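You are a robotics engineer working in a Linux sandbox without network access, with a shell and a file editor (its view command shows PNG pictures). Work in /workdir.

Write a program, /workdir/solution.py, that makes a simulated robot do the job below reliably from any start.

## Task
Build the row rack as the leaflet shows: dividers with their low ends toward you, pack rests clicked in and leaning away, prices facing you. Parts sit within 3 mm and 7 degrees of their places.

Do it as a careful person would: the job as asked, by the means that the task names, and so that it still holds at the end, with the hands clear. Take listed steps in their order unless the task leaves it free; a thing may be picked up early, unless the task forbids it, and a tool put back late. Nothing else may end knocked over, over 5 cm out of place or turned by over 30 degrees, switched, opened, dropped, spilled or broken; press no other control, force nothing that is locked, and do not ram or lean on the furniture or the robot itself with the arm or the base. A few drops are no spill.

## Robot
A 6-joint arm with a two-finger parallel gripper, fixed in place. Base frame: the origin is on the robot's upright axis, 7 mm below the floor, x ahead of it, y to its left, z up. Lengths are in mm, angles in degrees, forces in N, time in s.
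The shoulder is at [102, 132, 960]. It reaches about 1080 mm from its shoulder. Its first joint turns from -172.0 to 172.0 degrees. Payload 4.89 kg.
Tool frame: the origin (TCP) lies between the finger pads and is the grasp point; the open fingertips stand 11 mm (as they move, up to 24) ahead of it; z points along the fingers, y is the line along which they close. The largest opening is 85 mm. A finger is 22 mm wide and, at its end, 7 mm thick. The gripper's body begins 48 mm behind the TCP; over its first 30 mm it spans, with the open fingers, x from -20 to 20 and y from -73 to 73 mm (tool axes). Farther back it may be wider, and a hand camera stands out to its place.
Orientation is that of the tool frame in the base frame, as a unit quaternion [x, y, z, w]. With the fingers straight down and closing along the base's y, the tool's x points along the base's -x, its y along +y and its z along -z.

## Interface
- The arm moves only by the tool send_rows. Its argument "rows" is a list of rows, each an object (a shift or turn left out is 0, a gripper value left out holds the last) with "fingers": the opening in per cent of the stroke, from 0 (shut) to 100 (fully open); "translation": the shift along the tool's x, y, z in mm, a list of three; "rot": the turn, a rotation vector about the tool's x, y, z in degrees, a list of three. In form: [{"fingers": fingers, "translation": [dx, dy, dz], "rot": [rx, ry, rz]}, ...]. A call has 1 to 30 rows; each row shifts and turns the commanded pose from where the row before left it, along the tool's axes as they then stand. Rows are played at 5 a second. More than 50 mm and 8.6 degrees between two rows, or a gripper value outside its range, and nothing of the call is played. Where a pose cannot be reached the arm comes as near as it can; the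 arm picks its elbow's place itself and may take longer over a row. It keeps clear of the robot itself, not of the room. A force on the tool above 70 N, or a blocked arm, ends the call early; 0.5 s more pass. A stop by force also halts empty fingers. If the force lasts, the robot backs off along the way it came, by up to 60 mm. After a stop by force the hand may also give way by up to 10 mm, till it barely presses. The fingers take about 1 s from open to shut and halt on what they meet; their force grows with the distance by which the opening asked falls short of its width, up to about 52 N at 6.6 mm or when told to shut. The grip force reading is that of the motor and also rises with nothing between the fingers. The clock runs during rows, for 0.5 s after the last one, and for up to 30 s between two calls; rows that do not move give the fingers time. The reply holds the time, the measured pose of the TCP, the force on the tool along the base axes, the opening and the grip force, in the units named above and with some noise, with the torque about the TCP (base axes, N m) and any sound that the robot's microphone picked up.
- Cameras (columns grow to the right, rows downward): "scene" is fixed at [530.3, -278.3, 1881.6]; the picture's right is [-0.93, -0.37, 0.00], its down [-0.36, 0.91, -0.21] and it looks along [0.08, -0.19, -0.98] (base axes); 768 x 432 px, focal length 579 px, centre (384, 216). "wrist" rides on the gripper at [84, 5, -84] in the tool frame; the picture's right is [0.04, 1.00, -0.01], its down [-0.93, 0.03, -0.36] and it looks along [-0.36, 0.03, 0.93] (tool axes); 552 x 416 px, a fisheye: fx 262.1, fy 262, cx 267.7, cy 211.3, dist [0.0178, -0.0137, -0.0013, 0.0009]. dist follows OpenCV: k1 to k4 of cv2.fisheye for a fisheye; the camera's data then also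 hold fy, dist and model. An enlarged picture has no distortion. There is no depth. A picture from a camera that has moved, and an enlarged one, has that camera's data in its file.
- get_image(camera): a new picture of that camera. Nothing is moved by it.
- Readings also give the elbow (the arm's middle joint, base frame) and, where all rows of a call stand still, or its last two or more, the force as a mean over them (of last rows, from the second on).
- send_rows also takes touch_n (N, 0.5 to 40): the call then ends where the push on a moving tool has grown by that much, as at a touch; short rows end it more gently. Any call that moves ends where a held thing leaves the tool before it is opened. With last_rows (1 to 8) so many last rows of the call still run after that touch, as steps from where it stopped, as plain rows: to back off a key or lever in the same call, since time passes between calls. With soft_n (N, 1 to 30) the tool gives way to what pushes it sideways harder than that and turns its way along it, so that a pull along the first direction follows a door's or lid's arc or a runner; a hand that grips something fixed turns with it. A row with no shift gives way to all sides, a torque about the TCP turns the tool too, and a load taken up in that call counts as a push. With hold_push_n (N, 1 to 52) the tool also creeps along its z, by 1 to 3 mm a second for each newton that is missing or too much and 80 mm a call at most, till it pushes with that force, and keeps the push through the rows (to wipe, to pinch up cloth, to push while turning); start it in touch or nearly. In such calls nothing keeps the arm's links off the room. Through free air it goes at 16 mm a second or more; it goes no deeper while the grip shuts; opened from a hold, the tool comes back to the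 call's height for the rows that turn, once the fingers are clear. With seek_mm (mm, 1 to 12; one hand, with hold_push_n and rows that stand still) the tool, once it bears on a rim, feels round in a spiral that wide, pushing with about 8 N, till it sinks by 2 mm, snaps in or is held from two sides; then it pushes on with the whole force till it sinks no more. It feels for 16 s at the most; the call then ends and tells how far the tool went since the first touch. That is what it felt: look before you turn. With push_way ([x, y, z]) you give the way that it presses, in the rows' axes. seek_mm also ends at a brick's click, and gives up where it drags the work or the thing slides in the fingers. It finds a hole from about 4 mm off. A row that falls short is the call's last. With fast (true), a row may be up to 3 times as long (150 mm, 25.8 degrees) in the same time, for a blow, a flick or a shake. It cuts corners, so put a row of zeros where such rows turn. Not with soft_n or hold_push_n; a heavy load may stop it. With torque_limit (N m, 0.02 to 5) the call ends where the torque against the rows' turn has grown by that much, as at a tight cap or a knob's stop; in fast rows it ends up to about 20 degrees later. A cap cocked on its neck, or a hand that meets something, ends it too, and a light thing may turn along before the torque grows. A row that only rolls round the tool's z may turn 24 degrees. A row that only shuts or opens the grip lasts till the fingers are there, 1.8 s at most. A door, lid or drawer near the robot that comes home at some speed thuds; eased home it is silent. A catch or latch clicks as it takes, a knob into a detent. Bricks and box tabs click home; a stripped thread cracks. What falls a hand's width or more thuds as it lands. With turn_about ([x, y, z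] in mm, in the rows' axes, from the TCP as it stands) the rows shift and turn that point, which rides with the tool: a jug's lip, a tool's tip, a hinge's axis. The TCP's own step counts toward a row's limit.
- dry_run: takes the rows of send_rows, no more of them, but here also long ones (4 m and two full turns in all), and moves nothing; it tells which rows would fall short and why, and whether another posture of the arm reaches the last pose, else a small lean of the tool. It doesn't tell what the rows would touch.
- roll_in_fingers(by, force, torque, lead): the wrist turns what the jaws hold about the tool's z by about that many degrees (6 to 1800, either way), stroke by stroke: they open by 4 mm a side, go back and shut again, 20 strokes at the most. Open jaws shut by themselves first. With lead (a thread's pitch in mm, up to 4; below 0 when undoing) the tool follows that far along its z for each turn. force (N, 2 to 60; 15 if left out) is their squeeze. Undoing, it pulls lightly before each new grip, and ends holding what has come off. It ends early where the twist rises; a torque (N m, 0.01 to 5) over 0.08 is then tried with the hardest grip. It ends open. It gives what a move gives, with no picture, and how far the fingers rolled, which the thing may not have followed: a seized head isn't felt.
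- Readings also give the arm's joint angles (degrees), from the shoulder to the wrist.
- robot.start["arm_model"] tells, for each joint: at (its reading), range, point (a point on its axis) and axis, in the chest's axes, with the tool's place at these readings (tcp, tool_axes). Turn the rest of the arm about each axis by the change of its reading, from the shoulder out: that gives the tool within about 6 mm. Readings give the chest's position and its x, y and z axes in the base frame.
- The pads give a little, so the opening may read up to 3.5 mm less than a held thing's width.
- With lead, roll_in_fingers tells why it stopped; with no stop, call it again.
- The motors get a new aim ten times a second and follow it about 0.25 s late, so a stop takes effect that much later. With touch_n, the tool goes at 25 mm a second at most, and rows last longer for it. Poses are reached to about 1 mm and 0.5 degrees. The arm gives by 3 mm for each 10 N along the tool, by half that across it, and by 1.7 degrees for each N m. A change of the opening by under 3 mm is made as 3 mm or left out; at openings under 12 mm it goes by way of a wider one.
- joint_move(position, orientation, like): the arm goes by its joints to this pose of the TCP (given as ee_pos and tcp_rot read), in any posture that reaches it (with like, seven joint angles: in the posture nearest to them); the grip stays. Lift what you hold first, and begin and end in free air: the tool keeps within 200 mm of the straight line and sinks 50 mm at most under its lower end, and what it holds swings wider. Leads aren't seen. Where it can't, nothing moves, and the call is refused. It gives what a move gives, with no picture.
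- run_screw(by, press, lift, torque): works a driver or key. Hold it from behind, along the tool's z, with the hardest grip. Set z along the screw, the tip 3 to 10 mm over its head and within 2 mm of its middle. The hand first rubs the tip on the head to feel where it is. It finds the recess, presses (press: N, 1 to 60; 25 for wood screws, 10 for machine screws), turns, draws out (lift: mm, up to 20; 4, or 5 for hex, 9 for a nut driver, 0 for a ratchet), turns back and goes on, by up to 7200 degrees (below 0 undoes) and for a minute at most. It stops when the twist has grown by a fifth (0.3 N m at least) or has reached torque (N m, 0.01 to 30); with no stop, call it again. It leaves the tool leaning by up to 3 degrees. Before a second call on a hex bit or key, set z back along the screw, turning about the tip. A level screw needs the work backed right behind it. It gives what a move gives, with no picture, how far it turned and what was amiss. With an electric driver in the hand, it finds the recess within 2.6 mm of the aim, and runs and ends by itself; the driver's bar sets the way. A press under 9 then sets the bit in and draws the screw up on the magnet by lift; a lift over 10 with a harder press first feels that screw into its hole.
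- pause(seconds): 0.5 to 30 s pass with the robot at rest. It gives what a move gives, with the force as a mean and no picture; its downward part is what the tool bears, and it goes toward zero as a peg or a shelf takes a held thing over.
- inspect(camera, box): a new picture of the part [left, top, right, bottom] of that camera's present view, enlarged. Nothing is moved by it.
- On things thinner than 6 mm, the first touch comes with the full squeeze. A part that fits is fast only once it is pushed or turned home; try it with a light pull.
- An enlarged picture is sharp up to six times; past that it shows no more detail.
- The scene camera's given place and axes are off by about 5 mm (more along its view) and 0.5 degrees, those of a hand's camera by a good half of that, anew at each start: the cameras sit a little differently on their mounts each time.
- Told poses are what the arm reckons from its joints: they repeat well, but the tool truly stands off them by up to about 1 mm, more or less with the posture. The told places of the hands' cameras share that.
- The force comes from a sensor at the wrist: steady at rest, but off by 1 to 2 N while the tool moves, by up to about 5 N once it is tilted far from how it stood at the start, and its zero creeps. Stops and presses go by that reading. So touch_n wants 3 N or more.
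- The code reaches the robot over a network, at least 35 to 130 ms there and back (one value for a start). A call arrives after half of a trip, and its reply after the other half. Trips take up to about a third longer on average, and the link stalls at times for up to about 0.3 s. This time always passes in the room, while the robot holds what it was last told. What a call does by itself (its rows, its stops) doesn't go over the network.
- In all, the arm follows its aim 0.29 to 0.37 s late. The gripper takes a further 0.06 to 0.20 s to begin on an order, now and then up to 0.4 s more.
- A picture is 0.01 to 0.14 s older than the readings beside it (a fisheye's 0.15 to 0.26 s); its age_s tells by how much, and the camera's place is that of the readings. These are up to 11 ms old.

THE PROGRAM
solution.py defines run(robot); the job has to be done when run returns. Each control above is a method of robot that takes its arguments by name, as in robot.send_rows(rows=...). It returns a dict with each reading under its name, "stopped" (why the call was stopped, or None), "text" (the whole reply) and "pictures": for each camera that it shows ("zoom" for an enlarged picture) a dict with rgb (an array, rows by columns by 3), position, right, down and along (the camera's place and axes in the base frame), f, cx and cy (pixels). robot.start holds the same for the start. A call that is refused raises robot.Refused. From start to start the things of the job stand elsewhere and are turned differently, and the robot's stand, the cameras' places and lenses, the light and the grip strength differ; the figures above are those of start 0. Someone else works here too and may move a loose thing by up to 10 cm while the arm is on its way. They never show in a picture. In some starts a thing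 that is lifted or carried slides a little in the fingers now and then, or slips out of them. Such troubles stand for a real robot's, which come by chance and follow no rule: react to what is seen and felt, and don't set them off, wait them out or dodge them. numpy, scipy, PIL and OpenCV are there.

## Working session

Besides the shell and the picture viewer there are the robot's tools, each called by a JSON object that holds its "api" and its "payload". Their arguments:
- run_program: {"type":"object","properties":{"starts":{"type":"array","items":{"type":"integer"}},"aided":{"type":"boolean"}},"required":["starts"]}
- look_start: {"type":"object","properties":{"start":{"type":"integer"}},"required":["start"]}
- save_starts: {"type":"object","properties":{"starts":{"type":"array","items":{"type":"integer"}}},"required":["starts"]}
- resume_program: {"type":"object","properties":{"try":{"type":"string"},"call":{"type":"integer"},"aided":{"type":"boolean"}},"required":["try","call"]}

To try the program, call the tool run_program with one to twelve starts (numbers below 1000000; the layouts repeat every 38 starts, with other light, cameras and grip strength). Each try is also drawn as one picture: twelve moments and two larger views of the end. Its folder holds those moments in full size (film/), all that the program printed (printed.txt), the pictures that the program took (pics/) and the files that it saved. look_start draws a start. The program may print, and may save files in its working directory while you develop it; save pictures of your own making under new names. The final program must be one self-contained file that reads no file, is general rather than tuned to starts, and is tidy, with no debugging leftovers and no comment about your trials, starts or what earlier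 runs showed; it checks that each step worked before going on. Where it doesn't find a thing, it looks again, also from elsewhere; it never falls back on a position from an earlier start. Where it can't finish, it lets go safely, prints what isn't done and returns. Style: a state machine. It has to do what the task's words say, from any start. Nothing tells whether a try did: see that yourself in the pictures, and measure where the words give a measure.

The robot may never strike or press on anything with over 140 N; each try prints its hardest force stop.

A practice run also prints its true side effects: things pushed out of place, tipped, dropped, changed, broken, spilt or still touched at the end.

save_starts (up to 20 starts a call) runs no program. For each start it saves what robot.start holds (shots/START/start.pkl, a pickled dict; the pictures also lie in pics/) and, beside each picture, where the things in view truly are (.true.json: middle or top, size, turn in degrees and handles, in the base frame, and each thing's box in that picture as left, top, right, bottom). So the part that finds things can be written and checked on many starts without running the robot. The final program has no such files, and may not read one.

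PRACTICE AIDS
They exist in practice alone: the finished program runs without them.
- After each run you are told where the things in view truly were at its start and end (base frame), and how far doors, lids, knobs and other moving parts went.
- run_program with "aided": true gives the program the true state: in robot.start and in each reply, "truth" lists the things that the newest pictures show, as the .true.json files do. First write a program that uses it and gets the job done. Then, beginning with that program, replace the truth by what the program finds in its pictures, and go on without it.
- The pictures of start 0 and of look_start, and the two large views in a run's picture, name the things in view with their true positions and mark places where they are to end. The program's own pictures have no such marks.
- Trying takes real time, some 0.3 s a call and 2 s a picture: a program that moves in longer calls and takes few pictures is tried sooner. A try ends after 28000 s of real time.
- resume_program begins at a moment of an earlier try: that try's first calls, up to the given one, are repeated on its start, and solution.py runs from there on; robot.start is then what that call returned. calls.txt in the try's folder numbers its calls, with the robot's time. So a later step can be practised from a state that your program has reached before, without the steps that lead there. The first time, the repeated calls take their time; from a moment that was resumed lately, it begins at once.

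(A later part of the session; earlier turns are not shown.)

View /tmp/m.png

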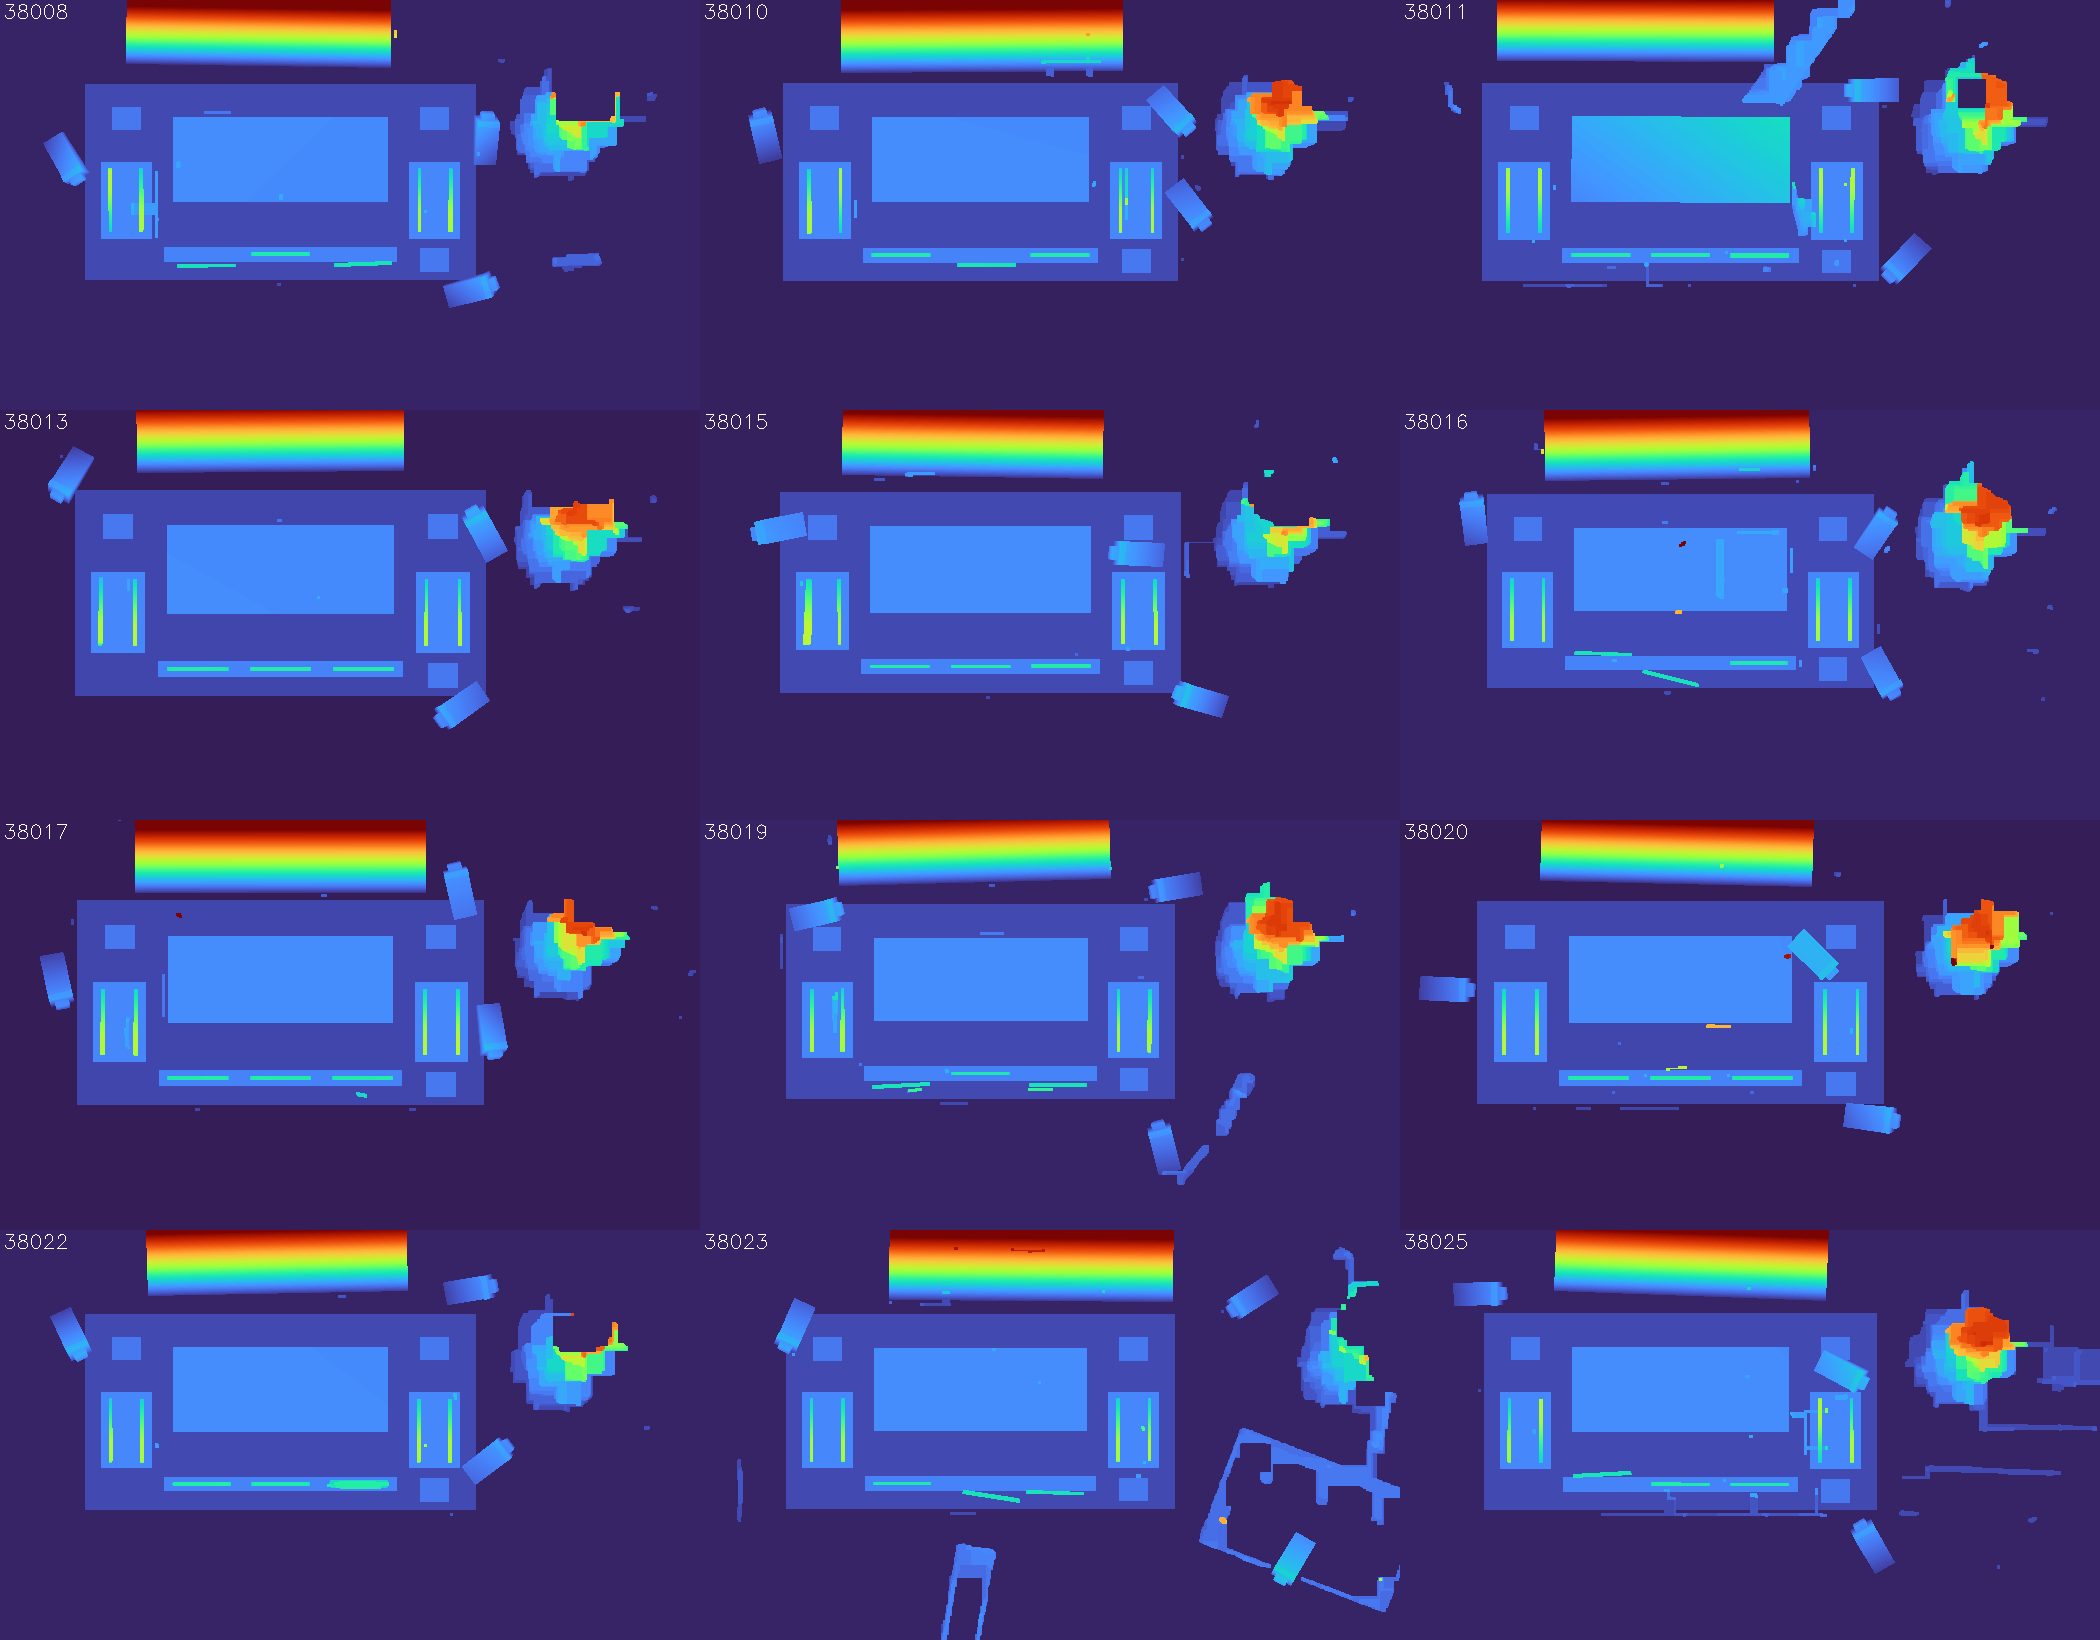

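```bash
cd /workdir && wc -l src/*.py && cat src/10_geom.py src/20_arm.py
```

```text
  213 src/10_geom.py
  195 src/20_arm.py
  285 src/30_vision.py
  149 src/40_kit.py
  211 src/50_world.py
  120 src/60_survey.py
  154 src/65_find.py
   33 src/66_clutter.py
   88 src/67_track.py
  128 src/70_plan.py
  145 src/80_handle.py
  191 src/90_job.py
 1912 total
import collections
import enum
import functools
import itertools

import cv2
import numpy as np
from scipy import ndimage
from scipy.optimize import least_squares
from scipy.spatial import ConvexHull, KDTree
from scipy.spatial.transform import Rotation

X, Y, Z = np.eye(3)


class Trouble(Exception):
    """A step did not work out."""


class Blocked(Trouble):
    """No grip gets a part home from where it is."""


class Dropped(Trouble):
    """The part is no longer between the fingers."""


# --------------------------------------------------------------------------- poses (4 x 4, mm and degrees)

def unit(v):
    v = np.asarray(v, float)
    return v / np.maximum(np.linalg.norm(v, axis=-1, keepdims=True), 1e-9)


def dot(a, b):
    return (a * b).sum(axis=-1)


def ramp(value, zero, one):
    return np.clip((value - zero) / (one - zero), 0, 1)


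def pose(rotation=None, position=(0, 0, 0)):
    T = np.eye(4)
    if rotation is not None:
        T[:3, :3] = rotation
    T[:3, 3] = position
    return T


def frame(x, z, position=(0, 0, 0)):
    return pose(np.column_stack([x, np.cross(z, x), z]), position)


def shift(x=0.0, y=0.0, z=0.0):
    return pose(None, (x, y, z))


def turn(rotvec):
    return pose(cv2.Rodrigues(np.radians(np.asarray(rotvec, float)))[0])


def rotvec_of(T):
    return Rotation.from_matrix(T[:3, :3]).as_rotvec(degrees=True)


def twist(six):
    """The pose made of a shift (first three values) and a rotation vector (next three)."""
    return shift(*six[:3]) @ turn(six[3:6])


def inverse(T):
    return np.linalg.inv(T)


def apply(T, points):
    """Points moved by one pose, or by each of a stack of poses."""
    moved = np.asarray(points, float) @ np.swapaxes(T[..., :3, :3], -1, -2)
    return moved + (T[:, None, :3, 3] if T.ndim == 3 and moved.ndim == 3 else T[..., :3, 3])


def gap(A, B):
    """Distance and angle between two poses."""
    D = inverse(A) @ B
    return np.linalg.norm(D[:3, 3]), np.degrees(np.arccos(np.clip((np.trace(D) - 2) / 2, -1, 1)))


def blend(A, B, share):
    T = A @ turn(share * rotvec_of(inverse(A) @ B))
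    T[:3, 3] = A[:3, 3] + share * (B[:3, 3] - A[:3, 3])
    return T


def heading(v):
    return np.degrees(np.arctan2(v[1], v[0]))


def levelled(T):
    return shift(*T[:3, 3]) @ turn(Z * heading(T[:3, 0]))


def angle_between(a, b):
    return np.degrees(np.arccos(np.clip(dot(unit(a), unit(b)), -1, 1)))


def grid(x, y, z):
    return np.array(list(itertools.product(x, y, z)), float)


def disc(radius, step):
    """Level offsets within a radius."""
    steps = np.arange(-(radius // step), radius // step + 1) * step
    offsets = grid(steps, steps, [0])
    return offsets[np.linalg.norm(offsets, axis=1) <= radius]


# --------------------------------------------------------------------------- shapes

def block(cx, cy, length, width, z):
    return grid((cx - length / 2, cx + length / 2), (cy - width / 2, cy + width / 2), z)


def rim(cx, cy, length, width, z):
    return block(cx, cy, length, width, (z,))[[0, 1, 3, 2]]


def rounded(corners):
    """Outline of a convex polygon given as (x, y, corner radius)."""
    corners = np.array(corners, float)
    outline = []
    for i, (x, y, radius) in enumerate(corners):
        here = np.array([x, y])
        a, b = unit(corners[i - 1, :2] - here), unit(corners[(i + 1) % len(corners), :2] - here)
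        half = np.arccos(a @ b) / 2
        centre = here + unit(a + b) * radius / np.sin(half)
        first, last = (here + d * radius / np.tan(half) - centre for d in (a, b))
        outline += [centre + radius * unit(first + t * (last - first)) for t in np.linspace(0, 1, 5 if radius else 1)]
    return np.array(outline)


class Shape:
    """Convex solids with holes in their tops, and points along the edges that a camera can make out."""

    def __init__(self, solids, rims=(), spacing=3.0, scale=1.0):
        self.scale = scale
        self.solids = [scale * np.asarray(solid, float) for solid in solids]
        self.rims = [scale * loop for loop in rims]
        self.corners = np.vstack(self.solids)
        self.middle = (self.corners.min(axis=0) + self.corners.max(axis=0)) / 2
        self.radius = np.linalg.norm(self.corners - self.middle, axis=1).max()
        self.planes, edges = [], []
        for solid in self.solids:
            hull = ConvexHull(solid)
            self.planes.append(np.unique(hull.equations.round(5), axis=0))
            for i, j in ((i, j) for i, row in enumerate(hull.neighbors) for j in row if j > i):
                first, second = hull.equations[i, :3], hull.equations[j, :3]
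                if first @ second < 0.9999:
                    a, b = np.intersect1d(hull.simplices[i], hull.simplices[j])
                    edges.append((solid[a], solid[b], first, second))
        for loop in self.rims:
            edges += [(a, b, Z, unit(np.cross(b - a, Z))) for a, b in zip(loop, np.roll(loop, -1, axis=0))]
        rows = []
        for a, b, first, second in edges:
            count = int(round(np.linalg.norm(b - a) / spacing))
            rows += [(a + (b - a) * (i + 0.5) / count, unit(b - a), first, second) for i in range(count)]
        self.points, self.tangents, self.side_a, self.side_b = (np.array(column) for column in zip(*rows))
        self.sharp = dot(self.side_a, self.side_b) < 0.85
        self.on_top = np.maximum(self.side_a[:, 2], self.side_b[:, 2]) > 0.999

    def distance(self, points):
        """About how far points (in the shape's frame) lie outside the shape; negative inside."""
        return np.min([(points @ p[:, :3].T + p[:, 3]).max(axis=-1) for p in self.planes], axis=0)

    def hides(self, eye, points, grow=-0.15):
        """Which points (in the shape's frame) the shape hides from the eye."""
        hidden = False
        for planes in self.planes:
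            start = points @ planes[:, :3].T + planes[:, 3] - grow
            slope = (eye - points) @ planes[:, :3].T + 1e-9
            cross = -start / slope
            enter = np.where(slope < 0, cross, 0).max(axis=-1, initial=0)
            leave = np.where(slope > 0, cross, 1).min(axis=-1)
            hidden = hidden | ((enter < leave) & (leave < 1))
        return hidden

    def salience(self, eye):
        """How well each edge point shows from the eye: 1 on an outline, less on a crease, 0 if hidden."""
        sight = unit(eye - self.points)
        a, b = dot(sight, self.side_a), dot(sight, self.side_b)
        shown = (np.maximum(a, b) > 0) & ~self.hides(eye, self.points)
        return shown * np.where(np.minimum(a, b) < 0, 1.0, 0.4 * self.sharp)


class Thing:
    """A shape at a pose."""

    def __init__(self, shape, T):
        self.shape, self.T = shape, T

    @property
    def middle(self):
        return apply(self.T, self.shape.middle)

    @property
    def corners(self):
        return apply(self.T, self.shape.corners)

    def hides(self, eye, points, grow=0.3):
        eye, points = (apply(inverse(self.T), p) for p in (eye, points))
        near = np.linalg.norm(np.cross(unit(points - eye), self.shape.middle - eye), axis=-1) < self.shape.radius + grow
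        if near.any():
            near[near] = self.shape.hides(eye, points[near], grow)
        return near


# --------------------------------------------------------------------------- the arm and the hand

STROKE = 85.0                 # largest opening of the fingers
PAD = 22.0                    # width of a finger
CLEARANCE = 12.0              # how much wider than a part the fingers are opened
ROW_MM, ROW_DEG = 40.0, 7.5   # longest step of one row
LINK_RADIUS = 62.0            # spheres of this size wrap the forearm and the wrist
STAND = (92, 215, -174)       # the front top corner of the robot's stand, from its first joint
GIVE = (0.2, 0.2, 0.45)       # how far the arm gives along the tool's axes, in mm for each newton
STILL = {"translation": [0, 0, 0]}


class Kinematics:
    """Closed-form kinematics of the six-joint arm, elbow up, for stacks of poses; lengths from the arm model."""

    def __init__(self, start):
        model = start["arm_model"]
        points = np.delete(np.array(model["point"], float), 2, axis=0) + start["chest position"]
        axes = unit(np.delete(np.array(model["axis"], float), 2, axis=0))
        tcp = np.array(model["tcp"]) + start["chest position"]
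        self.origin = points[0]
        self.upper, self.fore = (np.linalg.norm(np.cross(points[i + 1] - points[i], axes[1])) for i in (1, 2))
        self.side = (points[4] - self.origin) @ axes[1]
        self.link = abs((tcp - points[4]) @ axes[4])
        self.tool = (tcp - points[4]) @ axes[5]
        self.low, self.high = np.delete(np.array(model["range"], float), 2, axis=0).T + [[2.5], [-2.5]]
        self.low[::2], self.high[::2] = (-102, 14, 18), (102, 157, 162)   # facing ahead, neither stretched nor folded

    @staticmethod
    def _axes(q1, pitch):
        out = np.cos(q1)[:, None] * X + np.sin(q1)[:, None] * Y
        return out, np.cross(Z, out), out * np.cos(pitch)[:, None] - Z * np.sin(pitch)[:, None]

    def _links(self, q):
        q1, q2, q3, q4 = np.radians(q[:, :4]).T
        out, across, link = self._axes(q1, q2 + q3 - q4)
        elbow = self.origin + self.upper * (out * np.sin(q2)[:, None] + Z * np.cos(q2)[:, None])
        wrist = elbow + self.fore * (out * np.sin(q2 + q3)[:, None] + Z * np.cos(q2 + q3)[:, None])
        return elbow, wrist, across, link

    def forward(self, q):
        _, wrist, across, link = self._links(q)
        q5, q6 = np.radians(q[:, 4:]).T[..., None]
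        z = across * np.cos(q5) - np.cross(link, across) * np.sin(q5)
        x = -link * np.cos(q6) - np.cross(z, link) * np.sin(q6)
        tcp = wrist + self.side * across + self.link * link + self.tool * z
        return np.array([frame(*row) for row in zip(x, z, tcp)])

    def solve(self, poses):
        """Joint angles for tool poses, and the degrees left to the nearest limit (negative: out of reach)."""
        x, y, z, tcp = np.moveaxis(poses[:, :3], 2, 0)
        centre = tcp - self.tool * z - self.origin
        radius = np.maximum(np.hypot(centre[:, 0], centre[:, 1]), self.side)
        q1 = np.arctan2(centre[:, 1], centre[:, 0]) - np.arcsin(self.side / radius)
        pitch = np.arctan2(-z[:, 0] * np.cos(q1) - z[:, 1] * np.sin(q1), -z[:, 2])
        out, across, link = self._axes(q1, pitch)
        wrist = centre - self.link * link - self.side * across
        far, up = dot(wrist, out), wrist[:, 2]
        bend = np.clip((far ** 2 + up ** 2 - self.upper ** 2 - self.fore ** 2) / (2 * self.upper * self.fore), -1, 1)
        q3 = np.arccos(bend)
        q2 = np.arctan2(far, up) - np.arctan2(self.fore * np.sin(q3), self.upper + self.fore * bend)
        q5, q6 = np.arccos(np.clip(dot(z, across), -1, 1)), np.arctan2(dot(y, link), -dot(x, link))
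        q = np.degrees(np.column_stack([q1, q2, q3, q2 + q3 - pitch, q5, q6]))
        off_stand = [np.linalg.norm(np.maximum(np.column_stack([p[:, 0], np.abs(p[:, 1]), p[:, 2]]) - STAND, 0), axis=1)
                     for p in (wrist, centre, tcp - self.origin)]
        off_forearm = np.maximum(225 - q[:, 3], 138 - q[:, 4])
        off_wrist = 144 + 20 * np.sin(q6 - np.radians(53)) ** 2 - q[:, 4]
        off_body = np.minimum(np.min(off_stand, axis=0) - 88, far - 160) / 3
        return q, np.min([*(q - self.low).T, *(self.high - q).T, off_forearm, off_wrist, off_body], axis=0)

    def spheres(self, q):
        """Centres of the spheres along the forearm and the wrist."""
        elbow, wrist, across, link = self._links(q)
        centres = [elbow + t * (wrist - elbow) for t in np.linspace(0, 1, 7)]
        centres += [wrist + 0.5 * self.side * across]
        centres += [wrist + self.side * across + t * self.link * link for t in (0, 0.5, 1)]
        return np.stack(centres, axis=1)


def tip_ahead(opening):
    """How far the fingertips stand ahead of the TCP."""
    return np.sqrt(57.15 ** 2 - (opening / 2 - 5.3) ** 2) - 32.6


class Hand:
    """The gripper's outline in the tool frame, with the fingers anywhere between two openings."""

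    def __init__(self, camera, narrow, wide):
        def fingers(profile):
            return [[(s * x, side * (opening / 2 + y), tip_ahead(opening) - back)
                     for opening in (narrow, wide) for x, y, back in profile for s in (-1, 1)] for side in (-1, 1)]

        pads = fingers([(11, 0, 0), (11, 7, 0), (11, 0, 38), (11, 7, 38)])
        backs = fingers([(7.5, 7, 5), (7.5, 13, 11), (7.5, 7, 50), (7.5, 31, 45), (7.5, 33, 52)])
        links = fingers([(19.5, 0, 41), (19.5, 5, 37), (19.5, 13, 38), (13.5, 32, 45), (19.5, 0, 52)])
        links = [np.vstack([link, grid((-19.5, 19.5), (side * 8, side * 68), [-85])])
                 for link, side in zip(links, (-1, 1))]
        ring = np.radians(np.arange(0, 360, 22.5))
        body = [[(r * np.cos(a), r * np.sin(a), z) for a in ring for r, z in ((43, -80), (43, -190), (46, -290))],
                np.vstack([block(0, 0, 60, 50, [-48]), block(0, 0, 86, 70, [-56, -80])]),
                grid((-55, -30), (-14, 14), (-115, -74)),
                grid((30, camera[0] + 24), (camera[1] - 17, camera[1] + 17), (camera[2] - 30, camera[2] + 9))]
        self.shape = Shape(pads + backs + links + body, spacing=50)
        near, far = Shape(pads + backs, spacing=4), Shape(links + body, spacing=14)
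        self.finger_points, self.body_points = (np.vstack([s.points, s.corners]) for s in (near, far))


class Arm:
    """Sends the tool along poses and keeps the newest readings."""

    def __init__(self, robot):
        self.robot = robot
        self.kinematics = Kinematics(robot.start)
        self.heard = ""
        self.read(robot.start)
        self.aim, self.doubt = self.tool, 0.0   # the commanded pose, and how little it is to be trusted
        self.bad_poses = []                     # where the hand has failed to take or to put a part
        self.camera = inverse(self.tool) @ camera_pose(robot.start["pictures"]["wrist"])
        self._hand = functools.lru_cache(None)(functools.partial(Hand, self.camera[:3, 3]))

    def hand(self, narrow, wide=None):
        return self._hand(round(narrow), round(narrow if wide is None else wide))

    def read(self, reply):
        self.tool = pose(Rotation.from_quat(reply["tcp_rot"]).as_matrix(), reply["ee_pos"])
        self.joints = np.delete(np.array(reply["joint angles"], float), 2)
        self.force = np.array(reply.get("mean force", reply["force"]), float)
        self.opening = reply["opening"]
        self.stopped = reply.get("stopped") or ""
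        self.heard += str(reply.get("heard", ""))

    def send(self, rows, **options):
        try:
            reply = self.robot.send_rows(rows=rows, **options)
        except self.robot.Refused as refusal:
            raise Trouble(f"a move was refused ({refusal})") from refusal
        self.read(reply)
        if self.stopped or "hold_push_n" in options or "out of reach" in reply["text"]:
            self.aim, self.doubt = self.tool, 1.0
        if "left the tool" in self.stopped:
            raise Dropped("the part slipped out of the fingers")
        if "out of reach" in reply["text"] and "hold_push_n" not in options:
            raise Trouble("the arm fell short of its aim")
        if self.stopped and not options:
            raise Trouble(f"the arm was {self.stopped}")

    def rows(self, poses):
        steps = [inverse(before) @ after for before, after in zip([self.aim, *poses], poses)]
        return [{"translation": step[:3, 3].tolist(), "rot": rotvec_of(step).tolist()} for step in steps]

    def can_follow(self, poses):
        return "fall short" not in self.robot.dry_run(rows=self.rows(poses[::-1 - len(poses) // 30][::-1]))["text"]

    def follow(self, poses, opening=None, settle=2, **options):
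        """Passes through the poses, one row each, and tells whether a touch ended the move."""
        rows = self.rows(poses)
        if opening is not None:
            rows[0]["fingers"] = 100 * min(opening / STROKE, 1.0)
        rows += [STILL] * settle
        for i in range(0, len(rows), 30):
            self.send(rows[i:i + 30], **options)
            if self.stopped:
                return True
            self.aim = poses[:i + 30][-1]
        return False

    def steps(self, start, end, mm=ROW_MM):
        distance, angle = gap(start, end)
        count = int(max(distance / mm, angle / ROW_DEG)) + 1
        return [blend(start, end, (i + 1) / count) for i in range(count)]

    def line(self, T, mm=15.0, **options):
        return self.follow(self.steps(self.aim, T, mm), **options)

    def nudge(self, offset, mm=15.0, **options):
        return self.line(shift(*offset) @ self.aim, mm, **options)

    def push(self, way, newtons, **options):
        self.send([STILL] * 5, hold_push_n=newtons, push_way=(way @ self.tool[:3, :3]).tolist(), **options)

    def ease(self, free):
        """Backs off till the force is about the one read in free air."""
        for _ in range(4):
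            if np.linalg.norm(self.force - free) > 2.5:
                self.nudge(self.tool[:3, :3] @ (GIVE * ((self.force - free) @ self.tool[:3, :3])))

    def settle_aim(self):
        """In free air the tool stands where it is commanded, so its readings correct a doubtful aim."""
        self.aim = blend(self.aim, self.tool, self.doubt)
        self.doubt /= 1 + self.doubt

    def grip(self, opening):
        self.send([{"fingers": 100 * min(opening / STROKE, 1.0)}])
```

```bash
cd /workdir && cat src/50_world.py src/66_clutter.py
```

```text
# --------------------------------------------------------------------------- what stands where

MARGINS = (0.0, 1.5, 3.0, 6.0, 9.0, 15.0)   # sideways clearances that are told apart
BODY_LEVEL = 3                              # the hand's body always keeps at least this one of them
TALLEST = 125.0                             # what has not been looked at is taken to be this high
BACK_WALL = 320.0                           # nothing goes farther back than the leaflet's top
HEADROOM, HEADROOM_FROM = 570.0, -60.0      # the arm stays this low over the back of the table


class Terrain:
    """The heights of all that stands on the table, mapped in the board's frame."""
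    CELL, LOW, HIGH = 1.5, np.array([-720.0, -600.0]), np.array([840.0, 420.0])

    def __init__(self, board, table, things, clutter=()):
        self.into = inverse(board)
        heights = np.full(self.cells(self.HIGH) + 1, table, np.float32)
        clutter = apply(self.into, np.reshape(clutter, (-1, 3)))
        np.maximum.at(heights, tuple(self.cells(clutter).T), clutter[:, 2])
        heights = cv2.morphologyEx(cv2.dilate(heights, None), cv2.MORPH_CLOSE, np.ones((25, 25)))
        heights[:, self.cells(np.array([0, BACK_WALL]))[1]:] = 2000
        for thing in things:
            for solid in thing.shape.solids:
                self.add(heights, apply(self.into @ thing.T, solid))
        self.levels = [cv2.dilate(heights, cv2.getStructuringElement(cv2.MORPH_ELLIPSE, (size, size)))
                       for size in (2 * int(margin / self.CELL) + 1 for margin in MARGINS)]
        reach = np.hypot(*np.mgrid[-5:6, -5:6]) * 8 * self.CELL
        self.for_links = ndimage.grey_dilation(self.levels[-1][::8, ::8], footprint=reach < LINK_RADIUS,
                                               structure=np.sqrt(np.maximum(LINK_RADIUS ** 2 - reach ** 2, 0)))

    def cells(self, points):
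        return ((np.clip(points[..., :2], self.LOW, self.HIGH) - self.LOW) / self.CELL + 0.5).astype(int)

    def add(self, heights, corners):
        cells = self.cells(corners)
        low, high = cells.min(axis=0), cells.max(axis=0) + 1
        covered = np.zeros(high - low, np.uint8)
        cv2.fillConvexPoly(covered, cv2.convexHull((cells - low)[:, ::-1].astype(np.int32)), 1)
        inside = np.argwhere(covered) + low
        planes = ConvexHull(corners).equations
        planes = planes[planes[:, 2] > 0.15]
        top = (-((inside * self.CELL + self.LOW) @ planes[:, :2].T + planes[:, 3]) / planes[:, 2]).min(axis=1)
        heights[tuple(inside.T)] = np.maximum(heights[tuple(inside.T)], top)

    def above(self, points, level=0):
        """How high points are over the heights within one of the margins."""
        points = apply(self.into, points)
        cells = self.cells(points)
        return points[..., 2] - self.levels[level][cells[..., 0], cells[..., 1]]

    def clears_links(self, spheres):
        spheres = apply(self.into, spheres)
        cells = self.cells(spheres) // 8
        low_enough = (spheres[..., 2] + LINK_RADIUS < HEADROOM) | (spheres[..., 1] + LINK_RADIUS < HEADROOM_FROM)
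        return np.all(low_enough & (spheres[..., 2] > self.for_links[cells[..., 0], cells[..., 1]] + 5), axis=-1)

    def room(self, poses, hand):
        """The widest margin that the hand keeps at each pose; negative where it would hit something."""
        room, alive = np.full(len(poses), -1.0), np.arange(len(poses))
        for level, margin in enumerate(MARGINS):
            alive = alive[self.above(apply(poses[alive], hand.finger_points), level).min(axis=1) > 0]
            if level == 0 or level > BODY_LEVEL:
                alive = alive[self.above(apply(poses[alive], hand.body_points), max(level, BODY_LEVEL)).min(axis=1) > 2]
            room[alive] = margin
        return room


class Part(Thing):
    """A part of the kit; its pose is None while it is held or lost."""

    def __init__(self, kind, likeness, homes):
        super().__init__(kind.shape, None)
        self.kind, self.likeness, self.homes = kind, likeness, homes
        self.home = None        # the one of its homes that it has been seen to sit in
        self.last_spot = None   # where it was when it got lost
        self.haunts = []        # poses to look at first if it is lost
        self.clicked = False    # whether a pack rest has been pressed home where it now is
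        self.price_seen = 0.0   # how much evidence there is that a fence stands this way round
        self.tries = 0          # takes and mishaps
        self.blocked = 0        # how often no way was found to take it


class World:
    """All that is known of the table."""

    def __init__(self, base, scale):
        self.scale = scale
        self.base = Thing(base_shape(scale), base)
        self.board = Thing(board_shape(scale), levelled(base))
        self.leaflet = Thing(leaflet_shape(850, 1.08), self.on_board(*LEAFLET_FOOT) @ turn(X * LEAFLET_SLOPE))
        self.parts = []
        self.clutter = None   # points on things that don't belong to the kit, once they have been looked for

    def on_board(self, x, y, z):
        return self.board.T @ shift(*self.scale * np.array([x, y, z]))

    def on_base(self, x, y, z):
        return self.base.T @ shift(*self.scale * np.array([x, y, z]))

    def ground(self, points):
        """The points on the table, the board or the base under some points."""
        bare = Terrain(self.board.T, TABLE_TOP * self.scale, [self.board, self.base])
        return points - np.outer(bare.above(points, BODY_LEVEL), Z)

    def things(self, but=None):
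        return [t for t in (self.board, self.base, self.leaflet, *self.parts) if t is not but and t.T is not None]

    def terrain(self, but=None):
        if self.clutter is None:
            return Terrain(self.board.T, TALLEST, [self.leaflet])
        return Terrain(self.board.T, TABLE_TOP * self.scale, self.things(but), self.clutter)


# --------------------------------------------------------------------------- getting about

LIFTS = (0, 25, 50, 80, 120, 170)   # how far the hand may rise at the beginning and sink at the end of a way
ARCHES = (0, 6, 12)                 # by how many degrees the shoulder may raise the arm in between


class Mover:
    """Takes the hand, and what it holds, clear of everything to a pose or to a place to look from."""

    def __init__(self, arm, eyes):
        self.arm, self.eyes, self.kinematics = arm, eyes, arm.kinematics
        self.world = None
        self.load = None   # the held part, with its pose in the tool frame

    def swing(self, start, end, arch=0):
        """Poses, a row apart, by which the joints turn evenly from one pose to another."""
        def path(count):
            raised = np.outer(np.sin(np.linspace(0, np.pi, count)), (0, arch, 0, arch, 0, 0))
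            return self.kinematics.forward(np.linspace(*self.kinematics.solve(np.array([start, end]))[0], count) - raised)

        poses = path(13)
        longest = np.max([np.divide(gap(a, b), (ROW_MM, ROW_DEG)) for a, b in zip(poses, poses[1:])])
        return list(path(int(12 * longest) + 2))

    def airy(self, poses, hand, terrain, height=10.0):
        """At which poses the arm, the hand and its load are well clear of everything."""
        points = [hand.finger_points, hand.body_points]
        if self.load:
            points.append(apply(self.load.T, self.load.shape.points))
        q, spare = self.kinematics.solve(poses)
        clear = terrain.above(apply(poses, np.vstack(points)), len(MARGINS) - 1).min(axis=1) > height
        return clear & (spare > -1.5) & terrain.clears_links(self.kinematics.spheres(q))

    def routes(self, start, goal, hand, terrain):
        """Clear ways up, across and down from one pose to another, the lowest first."""
        for arch, (first, last) in itertools.product(ARCHES, sorted(itertools.product(LIFTS, LIFTS), key=sum)):
            up, over = shift(z=first) @ start, shift(z=last) @ goal
            if self.airy(np.array([up, over]), hand, terrain).all():
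                path = self.swing(up, over, arch)
                between = [blend(a, b, 0.5) for a, b in zip(path, path[1:])]
                if self.airy(np.array([*path, *between]), hand, terrain).all():
                    rise = self.arm.steps(start, up, 25) + [up] if first else []
                    sink = [over] + self.arm.steps(over, goal, 25) if last else []
                    yield [*rise, *path[1:], *sink]

    def travel(self, goals, opening=None):
        """Goes to the first of the goals to which there is a way."""
        hand = self.arm.hand(*sorted((self.arm.opening, opening or self.arm.opening)))
        terrain = self.world and self.world.terrain()
        for goal in goals:
            paths = self.routes(self.arm.aim, goal, hand, terrain) if terrain else [self.swing(self.arm.aim, goal)[1:]]
            path = next(filter(self.arm.can_follow, itertools.islice(paths, 12)), None)
            if path:
                self.arm.follow(path, opening, settle=3)
                self.arm.settle_aim()
                return
        raise Trouble("there is no clear way for the arm")

    def park(self):
        """Draws the arm back to where it leaves the scene camera the freest view of the table."""
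        camera, origin = self.eyes.scene_camera, self.kinematics.origin
        if self.world:
            height, watched = self.world.board.T[2, 3] + 190, apply(self.world.board.T, disc(1, 0.25) * (450, 300, 0))
        else:
            height = self.arm.aim[2, 3]
            watched = camera[:3, 3] + camera[:3, 2] * (height - 300 - camera[2, 3]) / camera[2, 2] + disc(300, 75)
        ahead = heading(watched.mean(axis=0) - origin)
        poses = np.array([shift(*origin[:2], height) @ turn(Z * (ahead + aside)) @ frame(-X, -Z, X * radius)
                          for aside in range(-30, 61, 10) for radius in (340, 400)])
        q, spare = self.kinematics.solve(poses)
        links = self.kinematics.spheres(q)[:, :, None] - camera[:3, 3]
        freedom = np.minimum(angle_between(links, watched - camera[:3, 3]), 10).mean(axis=(1, 2))
        order = np.argsort(1e-4 * np.abs(q - self.arm.joints).max(axis=1) - freedom * (spare > 0))
        self.travel(poses[order])

    def look_at(self, target, distance, earlier=(), like=None, facing=None, but=None):
        """Brings the wrist camera before a point: from a new side, near the tool pose like, or off an edge-on face."""
        board, camera = self.world.board.T, self.arm.camera
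        poses = []
        for yaw, lean, aside in itertools.product(range(0, 360, 15), (0, 18, 36), (-0.4, 0, 0.4)):
            T = board @ turn(Z * yaw) @ frame(X, -Z) @ turn(-Y * lean)
            poses.append(shift(*target - apply(T @ camera, distance * unit((aside, -0.25, 1)))) @ T)
        poses = np.array(poses)
        poses = poses[self.airy(poses, self.arm.hand(STROKE), self.world.terrain(), 15.0)]
        q, spare = self.kinematics.solve(poses)
        eyes = (poses @ camera)[:, :3, 3]
        wish = self.kinematics.solve((self.arm.aim if like is None else like)[None])[0]
        cost = np.abs(q - wish).max(axis=1) + 0.2 * np.abs(q - wish).sum(axis=1) + 60 * ramp(spare, 8, 0)
        for view in earlier:
            cost += 400 * ramp(angle_between(eyes - target, view.eye - target), 40, 0)
        if facing is not None:
            cost += 600 * ramp(np.abs(unit(eyes - target) @ facing), 0.33, 0)
        probes = target + grid((-15, 15), (-15, 15), (0, 10))
        for thing in self.world.things(but):
            if thing in self.world.parts and np.linalg.norm(thing.middle - target) < 150:
                cost += [150 * thing.hides(eye, probes).mean() for eye in eyes]
        self.travel(poses[np.argsort(cost)[:6]], None if self.load else STROKE)


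def relief(world, first, *others):
    """Points over the table, at the heights at which a picture's detail agrees with pictures from a little apart."""
    def blur(image, sigma):
        return cv2.GaussianBlur(image, (0, 0), sigma)

    heights = world.on_board(0, 0, TABLE_TOP)[2, 3] + np.arange(-12, 180, 3)
    detail, *beside = (blur(view.tone, 1.0) - blur(view.tone, 3.0) for view in (first, *others))
    square, size = np.float32(first.centre + block(0, 0, 100, 100, [0])[:, :2]), tuple(first.size.tolist())
    best, least, rival, below = np.full((4, *size[::-1]), np.inf, np.float32)
    recent = collections.deque()
    for height in heights:
        cost = 0
        for view, image in zip(others, beside):
            warp = cv2.getPerspectiveTransform(np.float32(view.project(onto_level(first, square, height))), square)
            cost += cv2.transform(np.square(cv2.warpPerspective(image, warp, size) - detail), np.ones((1, 3)))
        cost = blur(cost, 2)
        recent.append(cost)
        if len(recent) > 6:   # the best height's rival is the best of those that are six steps or more off it
            below = np.minimum(below, recent.popleft())
        rival = np.where(cost < least, below, np.where(height - best > 17, np.minimum(rival, cost), rival))
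        best[cost < least], least = height, np.minimum(least, cost)
    sure = (least < 0.4 * blur(dot(detail, detail), 2)) & (rival > 2.2 * least + 0.008)
    slope = cv2.morphologyEx(blur(first.tone, 1.0), cv2.MORPH_GRADIENT, np.ones((3, 3))).sum(axis=2)
    sure &= slope > 0.7 * cv2.dilate(slope, np.ones((17, 17)))   # only the edge itself that made the match
    points = onto_level(first, np.argwhere(sure)[:, ::-1], best[sure, None])
    return points[first.shows(points) & (KDTree(points).query_ball_point(points, 7, return_length=True) > 9)]


def unexplained(world, points):
    """The points that stand proud of all known things."""
    return points[Terrain(world.board.T, TABLE_TOP * world.scale, world.things()).above(points, BODY_LEVEL) > 7]
```

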